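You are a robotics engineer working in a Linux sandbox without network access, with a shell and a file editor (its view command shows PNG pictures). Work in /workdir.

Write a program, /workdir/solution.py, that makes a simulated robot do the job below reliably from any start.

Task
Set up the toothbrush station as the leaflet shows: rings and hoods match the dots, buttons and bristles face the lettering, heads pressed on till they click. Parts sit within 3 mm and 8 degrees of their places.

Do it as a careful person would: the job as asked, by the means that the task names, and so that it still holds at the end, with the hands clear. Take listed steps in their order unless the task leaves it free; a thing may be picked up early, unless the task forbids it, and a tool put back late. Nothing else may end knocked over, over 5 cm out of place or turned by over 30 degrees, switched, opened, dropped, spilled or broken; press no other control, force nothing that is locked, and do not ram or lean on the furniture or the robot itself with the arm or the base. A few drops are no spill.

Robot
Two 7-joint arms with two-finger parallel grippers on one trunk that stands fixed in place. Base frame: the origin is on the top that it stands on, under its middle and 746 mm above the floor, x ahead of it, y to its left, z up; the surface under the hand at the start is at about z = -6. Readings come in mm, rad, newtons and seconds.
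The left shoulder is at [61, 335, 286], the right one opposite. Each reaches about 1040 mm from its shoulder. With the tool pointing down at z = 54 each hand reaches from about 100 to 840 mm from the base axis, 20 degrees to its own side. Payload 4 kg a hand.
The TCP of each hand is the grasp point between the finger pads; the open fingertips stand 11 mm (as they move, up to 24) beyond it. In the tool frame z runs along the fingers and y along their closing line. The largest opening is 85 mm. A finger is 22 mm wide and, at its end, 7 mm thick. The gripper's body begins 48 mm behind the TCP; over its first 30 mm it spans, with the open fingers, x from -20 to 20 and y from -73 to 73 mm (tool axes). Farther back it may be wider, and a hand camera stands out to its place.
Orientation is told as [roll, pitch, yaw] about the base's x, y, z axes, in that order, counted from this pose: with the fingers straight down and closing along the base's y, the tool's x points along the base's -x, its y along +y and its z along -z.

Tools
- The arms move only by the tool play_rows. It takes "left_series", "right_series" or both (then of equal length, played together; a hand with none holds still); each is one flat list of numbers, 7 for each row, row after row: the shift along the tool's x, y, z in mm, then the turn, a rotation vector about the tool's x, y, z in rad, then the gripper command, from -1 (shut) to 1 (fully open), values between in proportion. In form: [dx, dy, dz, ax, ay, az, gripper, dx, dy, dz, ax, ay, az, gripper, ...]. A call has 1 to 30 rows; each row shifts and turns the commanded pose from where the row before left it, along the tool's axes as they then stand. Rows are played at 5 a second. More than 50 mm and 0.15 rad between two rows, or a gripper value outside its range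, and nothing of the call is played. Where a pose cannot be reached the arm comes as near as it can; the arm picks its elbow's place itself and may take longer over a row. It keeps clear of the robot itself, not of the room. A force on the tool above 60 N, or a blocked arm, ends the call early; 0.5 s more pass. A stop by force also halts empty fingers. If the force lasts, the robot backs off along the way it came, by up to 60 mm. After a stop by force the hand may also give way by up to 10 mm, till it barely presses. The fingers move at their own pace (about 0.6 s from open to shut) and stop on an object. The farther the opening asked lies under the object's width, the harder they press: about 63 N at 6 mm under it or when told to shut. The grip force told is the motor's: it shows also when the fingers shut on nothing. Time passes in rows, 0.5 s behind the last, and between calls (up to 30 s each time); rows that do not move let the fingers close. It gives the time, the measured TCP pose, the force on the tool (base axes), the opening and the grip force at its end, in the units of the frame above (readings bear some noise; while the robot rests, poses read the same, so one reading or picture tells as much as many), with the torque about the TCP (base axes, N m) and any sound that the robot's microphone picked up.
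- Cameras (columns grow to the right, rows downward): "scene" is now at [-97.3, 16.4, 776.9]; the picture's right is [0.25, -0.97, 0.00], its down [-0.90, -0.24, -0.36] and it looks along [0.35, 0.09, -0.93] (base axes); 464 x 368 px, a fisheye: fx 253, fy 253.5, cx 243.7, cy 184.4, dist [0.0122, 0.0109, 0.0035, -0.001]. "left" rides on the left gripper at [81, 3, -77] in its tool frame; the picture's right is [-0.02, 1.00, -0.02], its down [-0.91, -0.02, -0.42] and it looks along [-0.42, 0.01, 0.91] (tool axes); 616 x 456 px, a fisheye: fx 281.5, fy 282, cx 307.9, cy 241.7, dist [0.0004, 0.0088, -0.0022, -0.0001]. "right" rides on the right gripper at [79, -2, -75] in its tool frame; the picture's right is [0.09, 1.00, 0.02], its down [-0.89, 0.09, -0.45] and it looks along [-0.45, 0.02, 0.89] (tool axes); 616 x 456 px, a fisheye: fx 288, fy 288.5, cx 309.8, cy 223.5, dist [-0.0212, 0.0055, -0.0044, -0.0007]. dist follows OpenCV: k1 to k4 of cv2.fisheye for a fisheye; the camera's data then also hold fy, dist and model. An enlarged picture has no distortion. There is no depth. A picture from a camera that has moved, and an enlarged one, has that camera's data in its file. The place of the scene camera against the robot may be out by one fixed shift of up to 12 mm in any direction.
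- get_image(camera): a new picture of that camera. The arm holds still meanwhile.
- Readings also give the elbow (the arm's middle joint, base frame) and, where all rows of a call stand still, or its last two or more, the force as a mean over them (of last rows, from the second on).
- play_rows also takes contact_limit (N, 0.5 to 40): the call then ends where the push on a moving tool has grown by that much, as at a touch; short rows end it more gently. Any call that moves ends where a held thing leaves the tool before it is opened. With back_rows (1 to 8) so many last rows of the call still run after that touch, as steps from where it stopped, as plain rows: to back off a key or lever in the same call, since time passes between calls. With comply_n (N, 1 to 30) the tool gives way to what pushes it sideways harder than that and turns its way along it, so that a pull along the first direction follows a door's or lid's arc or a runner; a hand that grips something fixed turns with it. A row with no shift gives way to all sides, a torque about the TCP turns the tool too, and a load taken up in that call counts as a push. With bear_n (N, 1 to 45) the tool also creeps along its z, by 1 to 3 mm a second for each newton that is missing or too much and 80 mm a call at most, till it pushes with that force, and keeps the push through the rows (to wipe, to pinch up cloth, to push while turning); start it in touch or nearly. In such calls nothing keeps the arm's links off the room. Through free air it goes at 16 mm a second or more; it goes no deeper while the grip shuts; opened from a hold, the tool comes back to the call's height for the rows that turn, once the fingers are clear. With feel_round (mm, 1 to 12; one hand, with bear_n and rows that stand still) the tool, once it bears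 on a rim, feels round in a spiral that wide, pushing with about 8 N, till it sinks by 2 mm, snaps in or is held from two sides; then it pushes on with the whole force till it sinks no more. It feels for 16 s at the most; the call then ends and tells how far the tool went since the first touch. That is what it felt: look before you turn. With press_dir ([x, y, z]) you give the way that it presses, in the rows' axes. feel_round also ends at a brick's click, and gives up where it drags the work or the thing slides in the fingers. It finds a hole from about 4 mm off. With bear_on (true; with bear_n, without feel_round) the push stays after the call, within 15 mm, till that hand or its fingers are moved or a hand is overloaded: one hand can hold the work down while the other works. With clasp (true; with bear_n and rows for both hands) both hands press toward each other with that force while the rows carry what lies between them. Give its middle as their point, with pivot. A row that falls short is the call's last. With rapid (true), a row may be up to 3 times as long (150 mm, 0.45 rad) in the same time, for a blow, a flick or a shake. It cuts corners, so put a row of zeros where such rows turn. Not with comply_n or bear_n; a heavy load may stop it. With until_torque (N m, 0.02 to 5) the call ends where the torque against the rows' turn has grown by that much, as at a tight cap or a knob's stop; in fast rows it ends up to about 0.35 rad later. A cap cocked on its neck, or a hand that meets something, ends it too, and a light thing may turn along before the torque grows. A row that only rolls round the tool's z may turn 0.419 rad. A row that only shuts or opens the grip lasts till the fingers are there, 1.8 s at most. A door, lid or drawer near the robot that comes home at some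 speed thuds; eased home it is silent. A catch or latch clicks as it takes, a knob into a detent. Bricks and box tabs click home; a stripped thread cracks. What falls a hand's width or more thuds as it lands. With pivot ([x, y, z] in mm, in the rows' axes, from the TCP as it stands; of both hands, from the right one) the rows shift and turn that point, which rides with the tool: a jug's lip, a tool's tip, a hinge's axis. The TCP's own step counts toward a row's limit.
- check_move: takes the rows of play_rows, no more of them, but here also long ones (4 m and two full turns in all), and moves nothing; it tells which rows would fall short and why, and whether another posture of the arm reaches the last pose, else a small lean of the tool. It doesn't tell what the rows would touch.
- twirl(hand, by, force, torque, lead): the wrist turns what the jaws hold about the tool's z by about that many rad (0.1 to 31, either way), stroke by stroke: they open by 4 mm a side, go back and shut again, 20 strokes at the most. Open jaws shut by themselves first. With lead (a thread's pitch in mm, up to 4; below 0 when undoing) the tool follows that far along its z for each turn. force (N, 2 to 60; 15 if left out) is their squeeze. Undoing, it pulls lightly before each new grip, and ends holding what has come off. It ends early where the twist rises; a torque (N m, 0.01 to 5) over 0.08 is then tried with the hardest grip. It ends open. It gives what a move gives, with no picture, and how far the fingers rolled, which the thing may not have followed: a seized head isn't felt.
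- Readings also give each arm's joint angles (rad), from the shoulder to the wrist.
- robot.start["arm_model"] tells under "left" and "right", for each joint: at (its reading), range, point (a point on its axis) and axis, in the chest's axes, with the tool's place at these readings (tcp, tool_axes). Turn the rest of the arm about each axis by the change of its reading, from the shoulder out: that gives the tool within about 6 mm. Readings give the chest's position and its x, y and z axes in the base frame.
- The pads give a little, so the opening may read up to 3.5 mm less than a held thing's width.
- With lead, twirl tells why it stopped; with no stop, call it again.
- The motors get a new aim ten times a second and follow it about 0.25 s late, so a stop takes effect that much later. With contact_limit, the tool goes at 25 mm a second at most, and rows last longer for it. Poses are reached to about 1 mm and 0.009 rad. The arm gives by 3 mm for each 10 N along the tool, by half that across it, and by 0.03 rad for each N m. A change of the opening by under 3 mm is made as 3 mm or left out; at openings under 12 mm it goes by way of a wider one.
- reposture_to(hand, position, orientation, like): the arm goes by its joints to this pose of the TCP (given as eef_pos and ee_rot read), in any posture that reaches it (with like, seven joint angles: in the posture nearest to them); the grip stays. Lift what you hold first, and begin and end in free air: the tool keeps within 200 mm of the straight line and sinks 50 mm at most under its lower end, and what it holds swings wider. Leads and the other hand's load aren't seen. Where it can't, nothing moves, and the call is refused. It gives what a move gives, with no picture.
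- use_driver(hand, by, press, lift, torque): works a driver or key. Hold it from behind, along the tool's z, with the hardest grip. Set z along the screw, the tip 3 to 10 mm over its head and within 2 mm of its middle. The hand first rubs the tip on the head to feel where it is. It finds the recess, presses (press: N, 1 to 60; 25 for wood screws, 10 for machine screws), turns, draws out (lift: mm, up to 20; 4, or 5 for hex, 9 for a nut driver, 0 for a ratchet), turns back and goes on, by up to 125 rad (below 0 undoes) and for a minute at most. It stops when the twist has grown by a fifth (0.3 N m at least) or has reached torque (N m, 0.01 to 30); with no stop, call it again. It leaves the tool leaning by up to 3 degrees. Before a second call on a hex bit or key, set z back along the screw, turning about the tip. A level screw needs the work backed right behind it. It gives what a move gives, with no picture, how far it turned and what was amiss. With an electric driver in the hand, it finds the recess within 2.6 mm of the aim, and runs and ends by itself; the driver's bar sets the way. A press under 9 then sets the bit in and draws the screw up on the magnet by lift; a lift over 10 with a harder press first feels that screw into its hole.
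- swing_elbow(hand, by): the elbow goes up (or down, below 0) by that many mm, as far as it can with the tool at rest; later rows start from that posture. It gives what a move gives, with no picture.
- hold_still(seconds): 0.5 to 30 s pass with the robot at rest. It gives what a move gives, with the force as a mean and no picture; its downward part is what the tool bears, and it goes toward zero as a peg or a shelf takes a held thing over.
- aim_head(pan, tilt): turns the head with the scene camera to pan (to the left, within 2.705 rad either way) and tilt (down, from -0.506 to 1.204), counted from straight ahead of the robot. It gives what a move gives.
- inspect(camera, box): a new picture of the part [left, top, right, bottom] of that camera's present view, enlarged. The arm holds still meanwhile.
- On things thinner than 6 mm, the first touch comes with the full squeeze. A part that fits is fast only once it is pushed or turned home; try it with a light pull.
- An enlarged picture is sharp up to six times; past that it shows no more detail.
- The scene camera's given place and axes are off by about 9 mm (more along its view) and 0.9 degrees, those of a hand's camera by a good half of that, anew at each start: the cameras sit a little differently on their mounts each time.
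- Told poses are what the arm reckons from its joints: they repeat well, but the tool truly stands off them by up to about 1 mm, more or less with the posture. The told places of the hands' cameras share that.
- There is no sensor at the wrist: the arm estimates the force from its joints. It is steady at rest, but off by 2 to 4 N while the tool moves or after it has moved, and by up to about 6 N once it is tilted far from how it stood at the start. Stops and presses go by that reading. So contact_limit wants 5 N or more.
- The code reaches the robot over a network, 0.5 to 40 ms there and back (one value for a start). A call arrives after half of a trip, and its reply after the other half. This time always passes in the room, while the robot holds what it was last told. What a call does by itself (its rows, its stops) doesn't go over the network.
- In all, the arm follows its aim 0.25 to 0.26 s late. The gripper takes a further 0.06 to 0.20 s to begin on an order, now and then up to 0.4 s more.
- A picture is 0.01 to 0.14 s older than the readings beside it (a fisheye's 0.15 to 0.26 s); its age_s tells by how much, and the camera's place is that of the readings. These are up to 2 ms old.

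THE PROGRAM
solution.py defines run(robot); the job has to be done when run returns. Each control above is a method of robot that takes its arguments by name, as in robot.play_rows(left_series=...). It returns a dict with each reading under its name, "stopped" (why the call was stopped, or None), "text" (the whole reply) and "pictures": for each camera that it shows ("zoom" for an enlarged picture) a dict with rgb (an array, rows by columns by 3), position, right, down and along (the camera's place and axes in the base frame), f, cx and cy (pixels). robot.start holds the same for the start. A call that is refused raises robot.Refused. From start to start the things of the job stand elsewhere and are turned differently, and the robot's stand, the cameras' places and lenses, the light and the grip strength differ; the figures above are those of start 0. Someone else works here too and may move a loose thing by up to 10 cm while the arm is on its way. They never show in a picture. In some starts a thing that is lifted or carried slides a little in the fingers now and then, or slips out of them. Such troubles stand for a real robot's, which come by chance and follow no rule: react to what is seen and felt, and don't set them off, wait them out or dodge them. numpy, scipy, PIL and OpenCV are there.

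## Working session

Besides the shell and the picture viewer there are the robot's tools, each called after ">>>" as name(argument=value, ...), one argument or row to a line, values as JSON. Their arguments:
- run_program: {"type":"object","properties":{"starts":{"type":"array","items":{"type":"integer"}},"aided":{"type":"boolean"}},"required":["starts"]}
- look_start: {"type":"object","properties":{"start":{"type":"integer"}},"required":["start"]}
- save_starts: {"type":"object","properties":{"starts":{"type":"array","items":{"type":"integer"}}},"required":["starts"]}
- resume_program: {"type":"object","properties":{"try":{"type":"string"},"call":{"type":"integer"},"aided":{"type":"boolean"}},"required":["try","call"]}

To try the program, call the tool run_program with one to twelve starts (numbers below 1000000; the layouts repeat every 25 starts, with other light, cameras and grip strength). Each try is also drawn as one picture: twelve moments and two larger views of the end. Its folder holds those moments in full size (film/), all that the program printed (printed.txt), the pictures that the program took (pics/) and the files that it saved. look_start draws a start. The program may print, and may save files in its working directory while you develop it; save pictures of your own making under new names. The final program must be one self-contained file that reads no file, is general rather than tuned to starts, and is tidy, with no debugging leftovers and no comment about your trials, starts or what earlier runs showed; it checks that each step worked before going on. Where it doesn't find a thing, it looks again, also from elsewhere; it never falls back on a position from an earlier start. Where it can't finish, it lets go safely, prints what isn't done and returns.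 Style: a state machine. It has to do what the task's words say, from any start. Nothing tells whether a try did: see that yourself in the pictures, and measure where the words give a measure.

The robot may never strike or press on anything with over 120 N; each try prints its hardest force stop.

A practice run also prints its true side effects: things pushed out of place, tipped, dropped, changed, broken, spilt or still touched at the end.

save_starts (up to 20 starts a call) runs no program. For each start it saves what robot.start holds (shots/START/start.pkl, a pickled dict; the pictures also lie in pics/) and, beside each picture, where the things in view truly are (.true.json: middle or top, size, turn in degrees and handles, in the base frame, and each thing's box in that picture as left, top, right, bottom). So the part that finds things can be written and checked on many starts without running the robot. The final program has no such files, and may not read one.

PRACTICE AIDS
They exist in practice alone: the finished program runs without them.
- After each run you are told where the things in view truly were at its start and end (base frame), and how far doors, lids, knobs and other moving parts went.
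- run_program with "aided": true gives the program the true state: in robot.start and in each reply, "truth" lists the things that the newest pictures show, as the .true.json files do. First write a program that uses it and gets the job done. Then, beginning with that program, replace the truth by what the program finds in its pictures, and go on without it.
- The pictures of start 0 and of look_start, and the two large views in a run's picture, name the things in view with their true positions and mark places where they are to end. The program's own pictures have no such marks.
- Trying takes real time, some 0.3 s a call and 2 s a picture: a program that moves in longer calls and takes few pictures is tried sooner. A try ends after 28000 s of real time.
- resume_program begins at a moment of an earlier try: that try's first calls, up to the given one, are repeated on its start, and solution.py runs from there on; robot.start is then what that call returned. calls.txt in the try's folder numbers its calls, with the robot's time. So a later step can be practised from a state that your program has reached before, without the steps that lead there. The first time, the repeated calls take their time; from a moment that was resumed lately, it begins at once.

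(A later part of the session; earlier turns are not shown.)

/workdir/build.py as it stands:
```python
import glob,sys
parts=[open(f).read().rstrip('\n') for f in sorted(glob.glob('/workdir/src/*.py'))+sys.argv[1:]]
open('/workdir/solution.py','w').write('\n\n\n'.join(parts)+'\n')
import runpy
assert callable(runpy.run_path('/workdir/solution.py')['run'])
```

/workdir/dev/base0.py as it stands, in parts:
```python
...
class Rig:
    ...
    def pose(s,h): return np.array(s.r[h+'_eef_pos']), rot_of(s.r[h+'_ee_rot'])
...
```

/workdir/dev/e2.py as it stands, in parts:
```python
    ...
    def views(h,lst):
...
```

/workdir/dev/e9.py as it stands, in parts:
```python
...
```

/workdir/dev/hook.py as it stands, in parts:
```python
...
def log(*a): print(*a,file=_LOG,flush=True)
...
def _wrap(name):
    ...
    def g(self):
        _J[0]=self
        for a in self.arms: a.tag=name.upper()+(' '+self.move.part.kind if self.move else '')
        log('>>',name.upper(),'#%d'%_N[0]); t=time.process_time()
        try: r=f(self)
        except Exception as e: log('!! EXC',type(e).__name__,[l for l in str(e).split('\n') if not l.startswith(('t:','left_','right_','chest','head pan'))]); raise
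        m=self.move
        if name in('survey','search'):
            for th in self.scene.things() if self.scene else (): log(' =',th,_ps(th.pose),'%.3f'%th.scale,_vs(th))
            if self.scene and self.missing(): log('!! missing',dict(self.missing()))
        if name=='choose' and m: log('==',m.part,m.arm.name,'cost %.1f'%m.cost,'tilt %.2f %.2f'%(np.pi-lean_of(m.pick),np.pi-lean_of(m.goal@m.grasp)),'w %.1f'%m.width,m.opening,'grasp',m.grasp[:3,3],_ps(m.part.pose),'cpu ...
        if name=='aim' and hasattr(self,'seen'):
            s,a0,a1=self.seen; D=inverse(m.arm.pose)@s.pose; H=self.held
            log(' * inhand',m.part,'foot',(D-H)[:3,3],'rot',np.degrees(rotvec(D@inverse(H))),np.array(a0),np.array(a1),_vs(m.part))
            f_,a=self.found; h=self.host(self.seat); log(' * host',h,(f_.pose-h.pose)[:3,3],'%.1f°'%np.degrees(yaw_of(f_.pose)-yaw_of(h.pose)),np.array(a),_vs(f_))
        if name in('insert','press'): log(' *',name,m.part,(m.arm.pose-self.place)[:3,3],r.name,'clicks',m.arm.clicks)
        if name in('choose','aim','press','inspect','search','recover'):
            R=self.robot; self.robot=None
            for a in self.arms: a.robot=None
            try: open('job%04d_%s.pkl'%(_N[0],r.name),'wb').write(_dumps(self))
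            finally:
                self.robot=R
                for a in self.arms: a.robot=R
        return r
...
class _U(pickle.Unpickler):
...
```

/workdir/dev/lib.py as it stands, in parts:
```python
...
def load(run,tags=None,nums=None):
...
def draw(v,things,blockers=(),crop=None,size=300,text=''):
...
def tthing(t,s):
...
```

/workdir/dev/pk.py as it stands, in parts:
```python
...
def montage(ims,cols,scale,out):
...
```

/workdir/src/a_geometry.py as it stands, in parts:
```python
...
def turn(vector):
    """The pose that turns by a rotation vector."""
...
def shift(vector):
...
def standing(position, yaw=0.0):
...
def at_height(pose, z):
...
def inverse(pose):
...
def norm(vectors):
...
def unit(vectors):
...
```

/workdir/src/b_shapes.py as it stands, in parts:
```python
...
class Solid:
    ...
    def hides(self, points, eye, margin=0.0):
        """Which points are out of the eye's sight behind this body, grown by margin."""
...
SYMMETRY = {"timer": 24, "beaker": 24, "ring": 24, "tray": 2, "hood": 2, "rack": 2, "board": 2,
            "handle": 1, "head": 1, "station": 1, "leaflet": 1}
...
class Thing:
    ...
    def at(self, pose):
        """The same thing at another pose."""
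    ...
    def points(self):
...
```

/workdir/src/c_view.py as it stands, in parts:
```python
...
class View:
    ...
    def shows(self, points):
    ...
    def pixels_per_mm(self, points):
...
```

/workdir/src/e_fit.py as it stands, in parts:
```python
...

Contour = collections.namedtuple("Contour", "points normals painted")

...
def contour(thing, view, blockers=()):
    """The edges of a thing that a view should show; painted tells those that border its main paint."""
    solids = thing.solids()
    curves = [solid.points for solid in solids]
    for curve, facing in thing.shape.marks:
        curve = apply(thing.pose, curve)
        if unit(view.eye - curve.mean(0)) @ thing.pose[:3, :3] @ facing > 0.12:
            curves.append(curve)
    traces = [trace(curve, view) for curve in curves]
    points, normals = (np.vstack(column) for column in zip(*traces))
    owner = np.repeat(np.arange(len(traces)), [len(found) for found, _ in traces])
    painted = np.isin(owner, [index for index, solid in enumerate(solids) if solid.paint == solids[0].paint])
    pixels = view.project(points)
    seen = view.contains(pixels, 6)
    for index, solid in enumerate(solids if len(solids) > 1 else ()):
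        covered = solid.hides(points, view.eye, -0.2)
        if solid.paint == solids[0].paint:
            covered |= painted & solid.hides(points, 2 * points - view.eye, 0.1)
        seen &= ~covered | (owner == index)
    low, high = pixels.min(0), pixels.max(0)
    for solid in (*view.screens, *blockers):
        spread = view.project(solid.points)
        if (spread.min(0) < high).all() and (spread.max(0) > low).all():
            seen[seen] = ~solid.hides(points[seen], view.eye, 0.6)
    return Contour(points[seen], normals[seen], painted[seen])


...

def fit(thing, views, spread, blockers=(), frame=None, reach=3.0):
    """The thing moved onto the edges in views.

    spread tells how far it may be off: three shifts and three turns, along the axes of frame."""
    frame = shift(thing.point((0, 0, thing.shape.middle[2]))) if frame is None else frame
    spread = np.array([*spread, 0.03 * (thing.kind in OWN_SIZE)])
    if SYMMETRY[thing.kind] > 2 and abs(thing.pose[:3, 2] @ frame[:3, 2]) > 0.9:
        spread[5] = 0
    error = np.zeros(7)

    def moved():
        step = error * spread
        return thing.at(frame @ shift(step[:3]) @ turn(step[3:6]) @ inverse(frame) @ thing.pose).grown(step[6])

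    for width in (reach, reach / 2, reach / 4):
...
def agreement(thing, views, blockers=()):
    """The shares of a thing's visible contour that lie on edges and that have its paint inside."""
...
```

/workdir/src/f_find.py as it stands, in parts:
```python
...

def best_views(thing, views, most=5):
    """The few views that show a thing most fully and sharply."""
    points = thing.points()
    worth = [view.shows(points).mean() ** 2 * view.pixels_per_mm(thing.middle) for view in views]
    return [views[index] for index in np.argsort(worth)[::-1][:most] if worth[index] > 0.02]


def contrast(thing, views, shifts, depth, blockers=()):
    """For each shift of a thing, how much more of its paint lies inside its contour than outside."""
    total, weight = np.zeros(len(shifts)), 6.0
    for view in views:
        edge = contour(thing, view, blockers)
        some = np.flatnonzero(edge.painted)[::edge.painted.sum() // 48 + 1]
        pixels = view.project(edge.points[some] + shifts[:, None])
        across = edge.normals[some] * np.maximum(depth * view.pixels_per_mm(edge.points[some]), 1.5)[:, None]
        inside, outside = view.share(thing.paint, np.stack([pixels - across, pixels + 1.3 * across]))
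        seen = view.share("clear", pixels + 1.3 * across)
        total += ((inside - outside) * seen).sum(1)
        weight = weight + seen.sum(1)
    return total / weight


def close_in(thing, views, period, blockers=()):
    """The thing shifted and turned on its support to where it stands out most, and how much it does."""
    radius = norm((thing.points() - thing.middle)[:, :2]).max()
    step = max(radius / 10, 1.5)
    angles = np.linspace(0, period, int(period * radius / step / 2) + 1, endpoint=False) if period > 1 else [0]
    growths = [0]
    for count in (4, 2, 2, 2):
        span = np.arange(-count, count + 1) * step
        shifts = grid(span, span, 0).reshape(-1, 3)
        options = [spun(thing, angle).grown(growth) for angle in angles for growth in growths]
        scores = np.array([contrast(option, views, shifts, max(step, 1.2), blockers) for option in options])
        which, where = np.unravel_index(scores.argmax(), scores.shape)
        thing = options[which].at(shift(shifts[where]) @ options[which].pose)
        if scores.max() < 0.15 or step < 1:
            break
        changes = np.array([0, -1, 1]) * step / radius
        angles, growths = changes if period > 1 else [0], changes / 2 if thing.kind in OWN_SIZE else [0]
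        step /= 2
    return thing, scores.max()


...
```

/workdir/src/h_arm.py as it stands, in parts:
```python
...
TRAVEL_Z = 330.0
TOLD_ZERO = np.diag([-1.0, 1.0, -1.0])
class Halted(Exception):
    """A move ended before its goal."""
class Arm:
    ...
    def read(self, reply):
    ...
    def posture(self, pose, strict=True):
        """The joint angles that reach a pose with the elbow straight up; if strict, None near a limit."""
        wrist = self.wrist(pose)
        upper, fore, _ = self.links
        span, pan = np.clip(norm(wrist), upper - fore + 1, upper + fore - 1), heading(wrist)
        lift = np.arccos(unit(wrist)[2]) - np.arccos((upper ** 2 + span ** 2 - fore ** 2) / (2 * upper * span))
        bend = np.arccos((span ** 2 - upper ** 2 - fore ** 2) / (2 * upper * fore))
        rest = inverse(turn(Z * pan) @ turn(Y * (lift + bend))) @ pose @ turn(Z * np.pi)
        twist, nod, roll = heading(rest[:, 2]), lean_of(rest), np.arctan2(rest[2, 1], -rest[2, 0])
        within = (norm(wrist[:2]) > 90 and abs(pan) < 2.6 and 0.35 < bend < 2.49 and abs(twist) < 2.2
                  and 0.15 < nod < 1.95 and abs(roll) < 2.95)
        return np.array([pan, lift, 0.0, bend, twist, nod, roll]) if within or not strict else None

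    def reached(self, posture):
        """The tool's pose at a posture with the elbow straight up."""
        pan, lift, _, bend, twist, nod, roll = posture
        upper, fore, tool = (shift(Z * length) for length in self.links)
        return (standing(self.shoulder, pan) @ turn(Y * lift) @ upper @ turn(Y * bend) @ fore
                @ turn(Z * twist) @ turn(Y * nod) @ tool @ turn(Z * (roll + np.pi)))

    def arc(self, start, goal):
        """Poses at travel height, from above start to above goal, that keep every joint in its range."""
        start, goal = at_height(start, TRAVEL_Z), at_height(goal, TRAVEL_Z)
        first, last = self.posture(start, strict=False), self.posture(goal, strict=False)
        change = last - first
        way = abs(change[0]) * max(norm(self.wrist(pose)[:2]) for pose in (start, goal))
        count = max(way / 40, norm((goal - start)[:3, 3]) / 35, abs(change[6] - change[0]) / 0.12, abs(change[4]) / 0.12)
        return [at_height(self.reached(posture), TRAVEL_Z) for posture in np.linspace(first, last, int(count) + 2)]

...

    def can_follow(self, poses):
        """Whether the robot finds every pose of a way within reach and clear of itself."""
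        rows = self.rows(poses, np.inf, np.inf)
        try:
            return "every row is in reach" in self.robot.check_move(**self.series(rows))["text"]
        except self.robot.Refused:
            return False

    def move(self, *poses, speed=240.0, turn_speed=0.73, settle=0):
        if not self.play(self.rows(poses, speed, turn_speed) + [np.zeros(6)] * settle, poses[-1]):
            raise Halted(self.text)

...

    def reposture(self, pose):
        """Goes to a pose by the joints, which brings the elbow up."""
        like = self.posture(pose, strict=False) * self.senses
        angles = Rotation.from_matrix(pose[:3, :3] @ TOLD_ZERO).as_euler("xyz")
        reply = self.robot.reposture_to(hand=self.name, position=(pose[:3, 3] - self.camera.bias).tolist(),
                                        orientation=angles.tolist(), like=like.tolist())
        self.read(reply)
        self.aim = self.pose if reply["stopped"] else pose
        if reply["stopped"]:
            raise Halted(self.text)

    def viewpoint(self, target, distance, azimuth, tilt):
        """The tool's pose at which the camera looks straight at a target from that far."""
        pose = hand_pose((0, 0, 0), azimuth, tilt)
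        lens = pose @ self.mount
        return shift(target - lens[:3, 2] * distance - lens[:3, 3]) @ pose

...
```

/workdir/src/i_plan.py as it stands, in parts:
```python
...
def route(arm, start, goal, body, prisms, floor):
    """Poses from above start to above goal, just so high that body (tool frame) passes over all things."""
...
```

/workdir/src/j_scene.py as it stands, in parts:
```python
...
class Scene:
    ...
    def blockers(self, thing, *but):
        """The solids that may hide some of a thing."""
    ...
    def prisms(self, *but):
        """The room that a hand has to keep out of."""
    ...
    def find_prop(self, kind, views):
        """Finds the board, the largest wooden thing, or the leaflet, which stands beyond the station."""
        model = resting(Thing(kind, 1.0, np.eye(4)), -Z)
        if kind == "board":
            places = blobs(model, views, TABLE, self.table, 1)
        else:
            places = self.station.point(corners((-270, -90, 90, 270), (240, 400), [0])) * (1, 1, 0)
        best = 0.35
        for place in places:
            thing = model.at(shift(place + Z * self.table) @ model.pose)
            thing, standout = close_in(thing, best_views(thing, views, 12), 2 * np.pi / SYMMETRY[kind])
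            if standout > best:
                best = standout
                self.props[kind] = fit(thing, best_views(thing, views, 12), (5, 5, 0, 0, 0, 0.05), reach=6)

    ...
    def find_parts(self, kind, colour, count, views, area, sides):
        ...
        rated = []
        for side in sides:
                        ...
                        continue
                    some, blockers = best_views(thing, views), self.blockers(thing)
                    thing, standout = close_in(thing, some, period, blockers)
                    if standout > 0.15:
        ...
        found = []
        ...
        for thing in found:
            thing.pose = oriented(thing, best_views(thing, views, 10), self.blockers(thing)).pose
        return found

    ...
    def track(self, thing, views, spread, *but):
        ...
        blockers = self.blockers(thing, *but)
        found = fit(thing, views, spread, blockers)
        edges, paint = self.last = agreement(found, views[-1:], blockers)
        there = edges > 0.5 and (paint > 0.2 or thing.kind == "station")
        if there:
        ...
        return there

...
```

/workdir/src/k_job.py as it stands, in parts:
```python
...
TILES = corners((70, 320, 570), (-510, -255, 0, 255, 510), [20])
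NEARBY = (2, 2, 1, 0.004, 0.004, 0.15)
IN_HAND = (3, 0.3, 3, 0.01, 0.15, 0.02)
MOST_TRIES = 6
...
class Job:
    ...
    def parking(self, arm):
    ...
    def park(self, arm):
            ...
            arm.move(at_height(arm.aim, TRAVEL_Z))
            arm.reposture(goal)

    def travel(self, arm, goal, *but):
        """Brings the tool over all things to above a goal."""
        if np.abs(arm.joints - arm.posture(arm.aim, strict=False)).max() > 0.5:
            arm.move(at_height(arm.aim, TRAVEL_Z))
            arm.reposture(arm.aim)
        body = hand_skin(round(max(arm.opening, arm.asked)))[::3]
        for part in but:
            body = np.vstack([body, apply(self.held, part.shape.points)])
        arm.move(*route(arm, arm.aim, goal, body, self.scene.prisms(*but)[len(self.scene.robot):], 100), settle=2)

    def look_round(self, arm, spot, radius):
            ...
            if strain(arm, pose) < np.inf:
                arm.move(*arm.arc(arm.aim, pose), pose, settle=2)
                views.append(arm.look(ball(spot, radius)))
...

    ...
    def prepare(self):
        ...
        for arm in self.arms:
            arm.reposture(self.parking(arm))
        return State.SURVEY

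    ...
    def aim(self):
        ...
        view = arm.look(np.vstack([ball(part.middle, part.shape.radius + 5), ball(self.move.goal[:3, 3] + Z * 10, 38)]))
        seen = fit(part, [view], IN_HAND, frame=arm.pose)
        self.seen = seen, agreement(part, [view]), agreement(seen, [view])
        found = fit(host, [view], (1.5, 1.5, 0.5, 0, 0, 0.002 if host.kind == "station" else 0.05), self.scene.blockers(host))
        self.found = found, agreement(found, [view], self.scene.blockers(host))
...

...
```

>>> resume_program(
  try="017_start26",
  call=180,
  aided=true,
)

```text
start 26: the program ran to its end; ended at 290 s after 0 calls; force stops 0; side effects: tb handle0 is still touched; picture: runs/018_start26/film.png
truly, at the start (base frame, mm): toothbrush handle middle [320.0, 260.0, 85.0], turned 82.0 degrees; red ring middle [362.0, -560.0, 2.0], turned -165.0 degrees; red hood middle [388.0, -364.0, 12.0], turned 164.0 degrees; toothbrush handle middle [312.0, 204.0, 85.0], turned 28.0 degrees; yellow hood middle [151.0, -524.0, 23.0], turned -131.0 degrees; toothbrush handle middle [305.0, 148.0, 85.0], turned -5.0 degrees; green ring middle [56.0, -476.0, 2.0], turned 131.0 degrees; green hood middle [389.0, -228.0, 12.0], turned -145.0 degrees; toothbrush handle middle [297.0, 92.0, 85.0], turned 82.0 degrees; blue ring middle [394.0, -425.0, 2.0], turned -150.0 degrees; blue hood middle [199.0, -358.0, 12.0], turned 49.0 degrees; rinsing beaker middle [437.0, 271.0, 37.0], turned -148.0 degrees; rinsing beaker middle [390.0, 73.0, 37.0], turned -105.0 degrees; floss tray middle [409.0, -485.0, 15.0], turned -158.0 degrees; sand timer middle [411.0, 176.0, 34.0], turned -159.0 degrees; brush head middle [277.0, -417.0, 47.0], turned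 -78.0 degrees
truly, at the end (base frame, mm): toothbrush handle middle [319.0, 260.0, 288.0], turned 83.0 degrees; red ring middle [362.0, -560.0, 2.0], turned -165.0 degrees; red hood middle [388.0, -364.0, 12.0], turned 164.0 degrees; toothbrush handle middle [313.0, 203.0, 85.0], turned 25.0 degrees; yellow hood middle [151.0, -524.0, 23.0], turned -131.0 degrees; toothbrush handle middle [294.0, -234.0, 91.0], turned -105.0 degrees; green ring middle [56.0, -476.0, 2.0], turned 131.0 degrees; green hood middle [389.0, -228.0, 12.0], turned -145.0 degrees; toothbrush handle middle [298.0, 92.0, 85.0], turned 82.0 degrees; blue ring middle [394.0, -425.0, 2.0], turned -150.0 degrees; blue hood middle [199.0, -358.0, 12.0], turned 49.0 degrees; rinsing beaker middle [258.0, -290.0, 49.0], turned 159.0 degrees; rinsing beaker middle [297.0, -22.0, 49.0], turned -128.0 degrees; floss tray middle [245.0, -120.0, 27.0], turned -99.0 degrees; sand timer middle [230.0, -222.0, 46.0], turned 147.0 degrees; brush head middle [277.0, -417.0, 47.0], turned -78.0 degrees
Traceback (most recent call last):
  File "solution.py", line 1720, in run
    try: run2(robot)
         ~~~~^^^^^^^
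  File "solution.py", line 1618, in run
    a=Arm(robot,'left'); a.asked=21
  File "solution.py", line 849, in __init__
    picture = robot.start["pictures"][name]
              ~~~~~~~~~~~~~~~~~~~~~~~^^^^^^
KeyError: 'left'
```

```bash
cd /workdir && cat >> dev/hook.py <<'E'
def load_job(robot,path):
    j=_U(open('/workdir/runs/'+path,'rb')).load(); j.robot=robot
    for a in j.arms: a.robot=robot; a.read(robot.start); a.aim=a.pose if norm((a.aim-a.pose)[:3,3])>14 else a.aim
    _N[0]=int(path.split('job')[-1][:4])
    return j
E
sed -i "s|a=Arm(robot,'left'); a.asked=21|a=load_job(robot,'017_start26/job0180_FINISH.pkl').arms[0]|" dev/e9.py
python build.py dev/e9.py dev/hook.py; rm -f log.txt
```

```text
(no output)
```

>>> resume_program(
  try="017_start26",
  call=180,
  aided=true,
)

```text
start 26: the program ran to its end; ended at 298 s after 10 calls; force stops 0; side effects: tb handle0 is still touched; picture: runs/019_start26/film.png
truly, at the start (base frame, mm): toothbrush handle middle [320.0, 260.0, 85.0], turned 82.0 degrees; red ring middle [362.0, -560.0, 2.0], turned -165.0 degrees; red hood middle [388.0, -364.0, 12.0], turned 164.0 degrees; toothbrush handle middle [312.0, 204.0, 85.0], turned 28.0 degrees; yellow hood middle [151.0, -524.0, 23.0], turned -131.0 degrees; toothbrush handle middle [305.0, 148.0, 85.0], turned -5.0 degrees; green ring middle [56.0, -476.0, 2.0], turned 131.0 degrees; green hood middle [389.0, -228.0, 12.0], turned -145.0 degrees; toothbrush handle middle [297.0, 92.0, 85.0], turned 82.0 degrees; blue ring middle [394.0, -425.0, 2.0], turned -150.0 degrees; blue hood middle [199.0, -358.0, 12.0], turned 49.0 degrees; rinsing beaker middle [437.0, 271.0, 37.0], turned -148.0 degrees; rinsing beaker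 middle [390.0, 73.0, 37.0], turned -105.0 degrees; floss tray middle [409.0, -485.0, 15.0], turned -158.0 degrees; sand timer middle [411.0, 176.0, 34.0], turned -159.0 degrees; brush head middle [277.0, -417.0, 47.0], turned -78.0 degrees
truly, at the end (base frame, mm): toothbrush handle middle [439.0, 161.0, 379.0], turned 83.0 degrees; red ring middle [362.0, -560.0, 2.0], turned -165.0 degrees; red hood middle [388.0, -364.0, 12.0], turned 164.0 degrees; toothbrush handle middle [313.0, 203.0, 85.0], turned 25.0 degrees; yellow ring middle [25.0, -242.0, 2.0], turned -99.0 degrees; yellow hood middle [151.0, -524.0, 23.0], turned -131.0 degrees; toothbrush handle middle [294.0, -234.0, 91.0], turned -105.0 degrees; green ring middle [56.0, -476.0, 2.0], turned 131.0 degrees; green hood middle [389.0, -228.0, 12.0], turned -145.0 degrees; toothbrush handle middle [298.0, 92.0, 85.0], turned 82.0 degrees; blue ring middle [394.0, -425.0, 2.0], turned -150.0 degrees; blue hood middle [199.0, -358.0, 12.0], turned 49.0 degrees; rinsing beaker middle [258.0, -290.0, 49.0], turned 159.0 degrees; rinsing beaker middle [297.0, -22.0, 49.0], turned -128.0 degrees; floss tray middle [245.0, -120.0, 27.0], turned -99.0 degrees; sand timer middle [230.0, -222.0, 46.0], turned 147.0 degrees
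```

```bash
cd /workdir && cat runs/019*/log.txt | cut -c1-330
```

```text
-- same, like current
   #181 291.1 repo 0  l [319.5, 260.9, 328.9] [-0.002, 0.004, -1.698] F [0.8, -0.3, -1.8] Tz 0.05 o 29.3 73.4 q [2.0, 0.3, 2.2, 1.9, -0.3, 1.4, -1.2]  
-- swing
   #182 292.7 swin 0 {'by': 200} l [319.8, 260.8, 328.7] [-0.002, 0.002, -1.698] F [-0.8, -0.4, 0.3] Tz 0.13 o 29.3 73.6 q [2.4, 0.2, 2.4, 1.9, -0.1, 1.4, -1.4]  ['left hand out of reach, approached as far as the arm can: row 1']
[12.0, 263.0, 699.1]
-- swing
   #183 294.5 swin 0 {'by': 200} l [319.7, 260.9, 328.6] [-0.002, 0.004, -1.698] F [-0.7, 0.4, -0.7] Tz 0.01 o 29.3 74.0 q [2.9, 0.1, 2.8, 1.9, -0.0, 1.4, -1.6]  ['left hand out of reach, approached as far as the arm can: row 1']
[15.0, 301.0, 703.8]
-- repo
   REFUSED reposture_to it found no way there; nothing moved
EXC it found no way there; nothing moved
-- up
   #184 295.4 play 2  l [318.5, 261.5, 419.5] [0.0, 0.004, -1.698] F [1.9, 1.0, -1.6] Tz 0.04 o 29.3 73.7 q [2.6, 0.2, 2.6, 1.6, -0.1, 1.7, -1.5]  
-- repo
   REFUSED reposture_to it found no way there; nothing moved
EXC it found no way there; nothing moved
-- out
   #185 296.7 play 4  l [439.2, 160.3, 418.9] [-0.003, 0.004, -1.698] F [-1.0, 0.7, -2.7] Tz 0.11 o 29.3 73.3 q [2.9, -0.3, 2.2, 1.2, 0.3, 1.7, -2.1]  
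-- repo
   REFUSED reposture_to it found no way there; nothing moved
EXC it found no way there; nothing moved
-- swing
   #186 298.1 swin 0 {'by': 200} l [438.8, 161.4, 419.7] [-0.002, 0.004, -1.698] F [-0.3, 0.9, -1.8] Tz 0.11 o 29.3 73.6 q [3.0, -0.3, 2.4, 1.2, 0.2, 1.7, -2.0]  ['left hand out of reach, approached as far as the arm can: row 1']
[174.9, 326.0, 691.0]
-- repo
   REFUSED reposture_to it found no way there; nothing moved
EXC it found no way there; nothing moved
wall 6.950824022293091 cpu 0.36088112
```

```bash
cd /workdir && cat > dev/e9.py <<'E'
def run(robot):
    a=load_job(robot,'017_start26/job0180_FINISH.pkl').arms[0]
    def t(name,f):
        log('--',name)
        try: a.read(f())
        except Exception as e: log('EXC',str(e)[-200:])
    log(a.posture(a.aim,False)*a.senses)
    p=a.pose[:3,3].tolist(); o=[0,0,-1.698]
    t('elsewhere',lambda:robot.reposture_to(hand='left',position=[p[0]+20,p[1],p[2]],orientation=o))
    t('like now',lambda:robot.reposture_to(hand='left',position=p,orientation=o,like=[2.1, 0.3, 2.2, 1.9, -0.2, 1.4, -1.3]))
    t('like flip',lambda:robot.reposture_to(hand='left',position=p,orientation=o,like=[0.28, -0.1, 0, 1.9, 0, 1.35, -1.6]))
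    t('like 1.4',lambda:robot.reposture_to(hand='left',position=p,orientation=o,like=[1.4, 0.1, 1.3, 1.9, -0.2, 1.4, -1.3]))
    p2=[380,230,330]
    t('out like 1.4',lambda:robot.reposture_to(hand='left',position=p2,orientation=o,like=[1.4, 0.1, 1.1, 1.7, 0, 1.4, -1.6]))
    t('out like .7',lambda:robot.reposture_to(hand='left',position=p2,orientation=o,like=[0.7, 0.1, .4, 1.7, 0, 1.4, -1.6]))
    t('out like .3',lambda:robot.reposture_to(hand='left',position=p2,orientation=o,like=[0.3, 0.1, .0, 1.7, 0, 1.4, -1.6]))
    t('like flip',lambda:robot.reposture_to(hand='left',position=p,orientation=o,like=[0.28, -0.1, 0, 1.9, 0, 1.35, -1.6]))
E
python build.py dev/e9.py dev/hook.py; rm -f log.txt
```

```text
(no output)
```

>>> resume_program(
  try="017_start26",
  call=180,
  aided=true,
)

```text
start 26: the program ran to its end; ended at 302 s after 8 calls; force stops 0; side effects: tb handle0 is still touched; picture: runs/020_start26/film.png
truly, at the start (base frame, mm): toothbrush handle middle [320.0, 260.0, 85.0], turned 82.0 degrees; red ring middle [362.0, -560.0, 2.0], turned -165.0 degrees; red hood middle [388.0, -364.0, 12.0], turned 164.0 degrees; toothbrush handle middle [312.0, 204.0, 85.0], turned 28.0 degrees; yellow hood middle [151.0, -524.0, 23.0], turned -131.0 degrees; toothbrush handle middle [305.0, 148.0, 85.0], turned -5.0 degrees; green ring middle [56.0, -476.0, 2.0], turned 131.0 degrees; green hood middle [389.0, -228.0, 12.0], turned -145.0 degrees; toothbrush handle middle [297.0, 92.0, 85.0], turned 82.0 degrees; blue ring middle [394.0, -425.0, 2.0], turned -150.0 degrees; blue hood middle [199.0, -358.0, 12.0], turned 49.0 degrees; rinsing beaker middle [437.0, 271.0, 37.0], turned -148.0 degrees; rinsing beaker middle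 [390.0, 73.0, 37.0], turned -105.0 degrees; floss tray middle [409.0, -485.0, 15.0], turned -158.0 degrees; sand timer middle [411.0, 176.0, 34.0], turned -159.0 degrees; brush head middle [277.0, -417.0, 47.0], turned -78.0 degrees
truly, at the end (base frame, mm): toothbrush handle middle [318.0, 260.0, 288.0], turned 83.0 degrees; red ring middle [362.0, -560.0, 2.0], turned -165.0 degrees; red hood middle [388.0, -364.0, 12.0], turned 164.0 degrees; toothbrush handle middle [313.0, 203.0, 85.0], turned 25.0 degrees; yellow ring middle [25.0, -242.0, 2.0], turned -99.0 degrees; yellow hood middle [151.0, -524.0, 23.0], turned -131.0 degrees; toothbrush handle middle [294.0, -234.0, 91.0], turned -105.0 degrees; green ring middle [56.0, -476.0, 2.0], turned 131.0 degrees; green hood middle [389.0, -228.0, 12.0], turned -145.0 degrees; toothbrush handle middle [298.0, 92.0, 85.0], turned 82.0 degrees; blue ring middle [394.0, -425.0, 2.0], turned -150.0 degrees; blue hood middle [199.0, -358.0, 12.0], turned 49.0 degrees; rinsing beaker middle [258.0, -290.0, 49.0], turned 159.0 degrees; rinsing beaker middle [297.0, -22.0, 49.0], turned -128.0 degrees; floss tray middle [245.0, -120.0, 27.0], turned -99.0 degrees; sand timer middle [230.0, -222.0, 46.0], turned 147.0 degrees
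```

```bash
cd /workdir && cat runs/020*/log.txt | cut -c1-330
```

```text
[ 0.27 -0.09  0.    1.87  0.    1.37 -1.71]
-- elsewhere
   #181 292.0 repo 0  l [339.6, 260.9, 329.2] [-0.002, 0.004, -1.698] F [0.6, 0.6, -1.6] Tz 0.05 o 29.3 73.3 q [2.0, 0.3, 2.0, 1.9, -0.2, 1.4, -1.3]  
-- like now
   #182 293.1 repo 0  l [318.9, 261.0, 329.1] [-0.002, 0.004, -1.698] F [2.0, 0.9, -2.3] Tz 0.14 o 29.3 73.3 q [2.0, 0.3, 2.2, 1.9, -0.3, 1.4, -1.2]  
-- like flip
   REFUSED reposture_to it found no way there; nothing moved
EXC it found no way there; nothing moved
-- like 1.4
   REFUSED reposture_to it found no way there; nothing moved
EXC it found no way there; nothing moved
-- out like 1.4
   #183 296.5 repo 0  l [380.3, 230.1, 329.8] [-0.002, 0.004, -1.698] F [0.0, -0.7, -1.3] Tz 0.04 o 29.3 73.1 q [1.4, 0.1, 1.2, 1.7, -0.1, 1.4, -1.6]  
-- out like .7
   #184 299.0 repo 0  l [380.4, 229.9, 330.2] [-0.002, 0.004, -1.698] F [-1.1, -1.1, -1.9] Tz 0.17 o 29.3 73.5 q [0.9, 0.1, 0.6, 1.7, -0.0, 1.4, -1.7]  
-- out like .3
   #185 300.8 repo 0  l [380.1, 229.9, 330.2] [-0.002, 0.004, -1.698] F [0.5, -0.9, -1.2] Tz 0.09 o 29.3 73.5 q [0.4, 0.1, 0.1, 1.7, -0.0, 1.4, -1.7]  
-- like flip
   #186 302.1 repo 0  l [318.3, 261.0, 328.9] [0.0, 0.002, -1.698] F [2.4, 0.5, -1.0] Tz 0.02 o 29.3 73.6 q [0.3, -0.1, 0.1, 1.9, 0.0, 1.4, -1.7]  
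wall 9.470038652420044 cpu 0.344906403
```

```bash
cd /workdir && cat > dev/t16.py <<'E'
from lib import *
V=load('017_start28',['tray'])
S=load('017_start28',['SURVEY'])
t=[t for t in V[0].truth if 'tray' in t['name']][0]; print(t)
th=tthing(t,0.93)
ims=[draw(v,[th],crop=th.points(),size=380,text=str(v.number)) for v in V[:2]+best_views(th,S,4)]
montage(ims,3,1,'/workdir/pics/a.png')
E
cd dev && python t16.py
```

```text
{'name': 'floss tray', 'centre': [11.0, -199.0, 14.0], 'size': [102.0, 30.0, 32.0], 'yaw': -109.0, 'tilt': 0, 'foot_top_z': [-2.0, 29.0]}
```

View /workdir/pics/a.png

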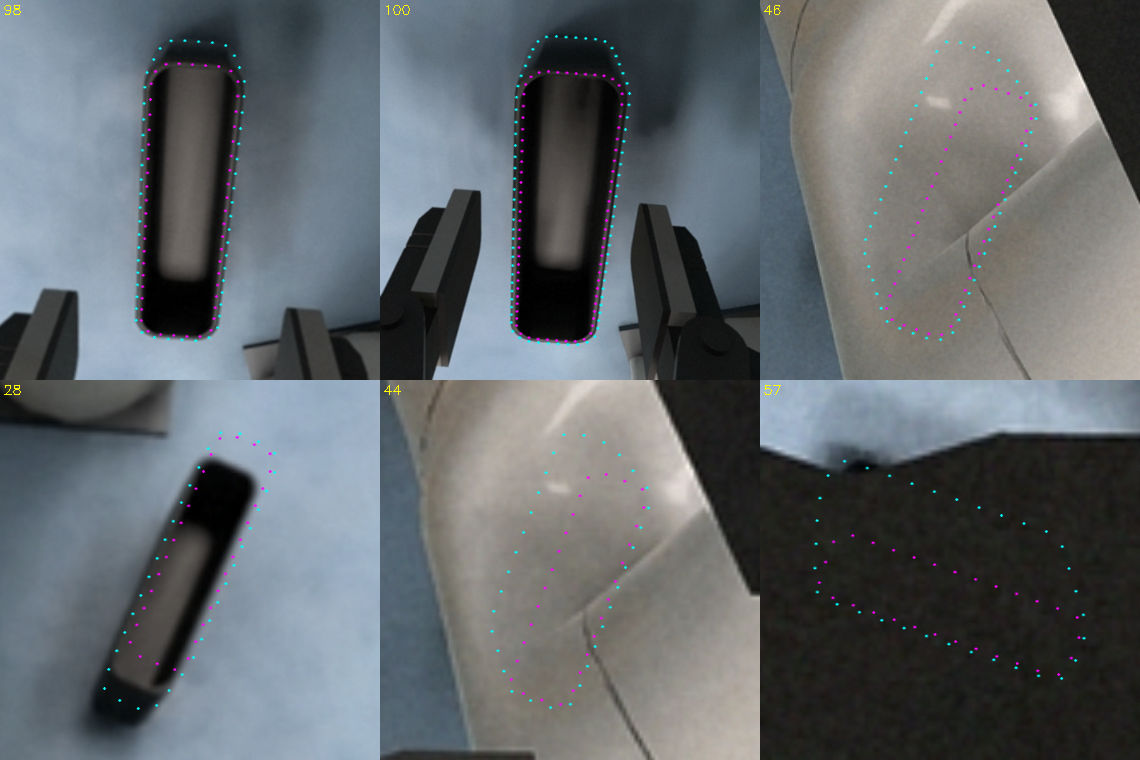

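```bash
cd /workdir && python - <<'E'
import re
def sub(f,a,b,n=1):
    s=open(f).read(); assert s.count(a)>=1,(f,a); open(f,'w').write(s.replace(a,b) if n==0 else s.replace(a,b,n))
def between(f,a,b,new):
    s=open(f).read(); i=s.index(a); j=s.index(b,i) if b else len(s); open(f,'w').write(s[:i]+new+s[j:])
open('dev/ed.py','w').write('''def sub(f,a,b):
    f='/workdir/'+f; s=open(f).read(); assert s.count(a)==1,(f,a,s.count(a)); open(f,'w').write(s.replace(a,b))
def between(f,a,b,new):
    f='/workdir/'+f; s=open(f).read(); i=s.index(a); j=s.index(b,i) if b else len(s); open(f,'w').write(s[:i]+new+s[j:])
''')
h='src/h_arm.py'
sub(h,'0.35 < bend < 2.49','0.35 < bend < 2.47')
between(h,'    def reached(self','    def arc(','''    def reached(self, posture):
        """The tool's pose at these joint angles."""
        pan, lift, swivel, bend, twist, nod, roll = posture
        upper, fore, tool = (Z * length for length in self.links)
        return (standing(self.shoulder, pan) @ turn(Y * lift) @ standing(upper, swivel) @ turn(Y * bend)
                @ standing(fore, twist) @ turn(Y * nod) @ standing(tool, roll + np.pi))

''')
between(h,'    def can_follow(','    def move(','')
between(h,'    def reposture(','    def viewpoint(','''    def swing(self, pose, posture=None, splits=3):
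        """Goes to a pose by the joints, which brings the elbow up. A way that is refused is halved."""
        posture = self.posture(pose, strict=False) if posture is None else posture
        angles = Rotation.from_matrix(pose[:3, :3] @ TOLD_ZERO).as_euler("xyz")
        try:
            reply = self.robot.reposture_to(hand=self.name, position=(pose[:3, 3] - self.camera.bias).tolist(),
                                            orientation=angles.tolist(), like=(posture * self.senses).tolist())
        except self.robot.Refused:
            if not splits:
                raise
            halfway = (self.joints + posture) / 2
            self.swing(at_height(self.reached(halfway), (self.aim + pose)[2, 3] / 2), halfway, splits - 1)
            self.swing(pose, posture, splits - 1)
        else:
            self.read(reply)
            self.aim = self.pose if reply["stopped"] else pose
            if reply["stopped"]:
                raise Halted(self.text)

    def follow(self, poses):
        """Goes along a way. Where the upper arm stands upright, rows would let the elbow wander: it swings then."""
        postures = np.array([self.posture(pose, strict=False) for pose in (self.aim, *poses)])
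        wandered = np.abs(self.joints - postures[0]).max() > 0.5
        if wandered or (postures[:, 1].min() < 0.15 and np.ptp(postures[:, 0]) > 0.1):
            height = max(TRAVEL_Z, *(pose[2, 3] for pose in poses))
            self.move(at_height(self.aim, height))
            self.swing(at_height(poses[-1], height))
            poses = poses[-1:]
        self.move(*poses, settle=2)

''')
e='src/e_fit.py'
sub(e,'''        if unit(view.eye - curve.mean(0)) @ thing.pose[:3, :3] @ facing > 0.12:
            curves.append(curve)''','''        if unit(view.eye - curve.mean(0)) @ thing.pose[:3, :3] @ facing > GRAZING:
            curves.append(curve)''')
sub(e,'''Contour = collections''','''GRAZING = 0.12

Contour = collections''')
sub(e,'''def fit(thing,''','''def looks_round(thing, views):
    """Whether the views can't tell how a thing is turned about its own axis."""
    if thing.kind == "handle":
        return all(unit(thing.middle - view.eye) @ thing.pose[:3, 1] < 2 * GRAZING for view in views)
    return SYMMETRY[thing.kind] > 2


def fit(thing,''')
sub(e,'if SYMMETRY[thing.kind] > 2 and abs(','if looks_round(thing, views) and abs(')
open(e,'a').write('''

def best_fit(guesses, views, spread, blockers=(), frame=None):
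    """Fits each guess. Returns the one that the views bear out best, the first if in doubt."""
    found = [fit(guess, views, spread, blockers, frame) for guess in guesses]
    scores = np.array([agreement(thing, views, blockers) for thing in found]) @ (1, 0.3)
    scores[0] += 0.05
    return found[scores.argmax()]
''')
f='src/f_find.py'
between(f,'def best_views','def contrast','''def best_views(thing, views, most=5, blockers=()):
    """The few views that show a thing most fully and sharply."""
    points = thing.points()[::len(thing.shape.points) // 24 + 1]
    worth = []
    for view in views:
        seen = view.shows(points)
        for solid in blockers if seen.any() else ():
            seen &= ~solid.hides(points, view.eye)
        worth.append(seen.mean() ** 2 * view.pixels_per_mm(thing.middle))
    return [views[index] for index in np.argsort(worth)[::-1][:most] if worth[index] > 0.02]


''')
sub(f,'def close_in(thing, views, period, blockers=()):','def close_in(thing, views, blockers=(), period=0.0):')
j='src/j_scene.py'
sub(j,'close_in(thing, best_views(thing, views, 12), 2 * np.pi / SYMMETRY[kind])','close_in(thing, best_views(thing, views, 12), period=2 * np.pi / SYMMETRY[kind])')
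sub(j,'some, blockers = best_views(thing, views), self.blockers(thing)','some, blockers = best_views(thing, views, 5, self.robot), self.blockers(thing)')
sub(j,'close_in(thing, some, period, blockers)','close_in(thing, some, blockers, period)')
sub(j,'best_views(thing, views, 10), self','best_views(thing, views, 10, self.robot), self')
sub(j,'found = fit(thing, views, spread, blockers)','found = best_fit([thing, close_in(thing, views, blockers)[0]], views, spread, blockers)')
sub(j,' and (paint > 0.2 or thing.kind == "station")',' and paint > 0.2')
k='src/k_job.py'
sub(k,'arm.reposture(goal)','arm.swing(goal)')
sub(k,'arm.reposture(self.parking(arm))','arm.swing(self.parking(arm))')
sub(k,'''        if np.abs(arm.joints - arm.posture(arm.aim, strict=False)).max() > 0.5:
            arm.move(at_height(arm.aim, TRAVEL_Z))
            arm.reposture(arm.aim)
''','')
sub(k,'arm.move(*route(arm, arm.aim, goal, body, self.scene.prisms(*but)[len(self.scene.robot):], 100), settle=2)','arm.follow(route(arm, arm.aim, goal, body, self.scene.prisms(*but)[len(self.scene.robot):], 100))')
sub(k,'arm.move(*arm.arc(arm.aim, pose), pose, settle=2)','arm.follow([*arm.arc(arm.aim, pose), pose])',0)
sub(k,'NEARBY = (2, 2, 1, 0.004, 0.004, 0.15)','NEARBY = (2, 2, 0.3, 0.004, 0.004, 0.15)')
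sub(k,'IN_HAND = (3, 0.3, 3, 0.01, 0.15, 0.02)','IN_HAND = (1.5, 1, 0.5, 0.02, 0.03, 0.03)')
between(k,'        seen = fit(part, [view], IN_HAND','        found = fit(host','''        slides = [shift(Z * -drop) @ arm.pose @ turn(Y * angle) @ self.held
                  for drop in (0, 3, 6, 10, 14) for angle in (0, -0.06, 0.06, -0.14, 0.14)]
        seen = best_fit([part.at(pose) for pose in slides], [view], IN_HAND, frame=arm.pose)
        self.seen = seen, agreement(part, [view]), agreement(seen, [view]), self.held
        if agreement(seen, [view])[0] > 0.5:
            part.pose, self.held = seen.pose, inverse(arm.pose) @ seen.pose
''')
sub('dev/hook.py','s,a0,a1=self.seen; D=inverse(m.arm.pose)@s.pose; H=self.held','s,a0,a1,H=self.seen; D=inverse(m.arm.pose)@s.pose')
E
python build.py dev/hook.py; rm -f log.txt
```

```text
(no output)
```

>>> run_program(
  starts=[28],
  aided=true,
)

```text
start 28: the program ran to its end; ended at 596 s after 377 calls; force stops 0; side effects: none; picture: runs/021_start28/film.png
truly, at the start (base frame, mm): toothbrush handle middle [270.0, 347.0, 78.0], turned 2.0 degrees; red ring middle [385.0, -374.0, 2.0], turned -33.0 degrees; red hood middle [125.0, -417.0, 11.0], turned -162.0 degrees; toothbrush handle middle [261.0, 296.0, 78.0], turned -14.0 degrees; yellow ring middle [405.0, -512.0, 2.0], turned -131.0 degrees; yellow hood middle [241.0, -332.0, 21.0], turned -86.0 degrees; toothbrush handle middle [252.0, 244.0, 78.0], turned -177.0 degrees; green ring middle [515.0, -394.0, 2.0], turned 11.0 degrees; green hood middle [108.0, -139.0, 11.0], turned 119.0 degrees; toothbrush handle middle [242.0, 193.0, 78.0], turned -19.0 degrees; blue ring middle [323.0, -556.0, 2.0], turned 160.0 degrees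; blue hood middle [377.0, -324.0, 11.0], turned -83.0 degrees; rinsing beaker middle [103.0, 224.0, 34.0], turned 131.0 degrees; rinsing beaker middle [351.0, 235.0, 34.0], turned -23.0 degrees; floss tray middle [11.0, -199.0, 14.0], turned -109.0 degrees; sand timer middle [456.0, 294.0, 31.0], turned -102.0 degrees
truly, at the end (base frame, mm): toothbrush handle middle [293.0, -84.0, 84.0], turned -99.0 degrees; red ring middle [307.0, 7.0, 132.0], turned 16.0 degrees; red hood middle [125.0, -417.0, 11.0], turned -162.0 degrees; toothbrush handle middle [299.0, -39.0, 84.0], turned -102.0 degrees; yellow ring middle [300.0, -40.0, 132.0], turned -52.0 degrees; yellow hood middle [241.0, -332.0, 21.0], turned -86.0 degrees; toothbrush handle middle [307.0, 7.0, 84.0], turned -100.0 degrees; green ring middle [293.0, -84.0, 132.0], turned 65.0 degrees; green hood middle [108.0, -139.0, 11.0], turned 119.0 degrees; toothbrush handle middle [285.0, -130.0, 84.0], turned -99.0 degrees; blue ring middle [285.0, -131.0, 132.0], turned -131.0 degrees; blue hood middle [377.0, -324.0, 11.0], turned -83.0 degrees; rinsing beaker middle [290.0, 66.0, 45.0], turned 106.0 degrees; rinsing beaker middle [251.0, -182.0, 45.0], turned -77.0 degrees; floss tray middle [241.0, -25.0, 25.0], turned -99.0 degrees; sand timer middle [225.0, -118.0, 42.0], turned -173.0 degrees
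```

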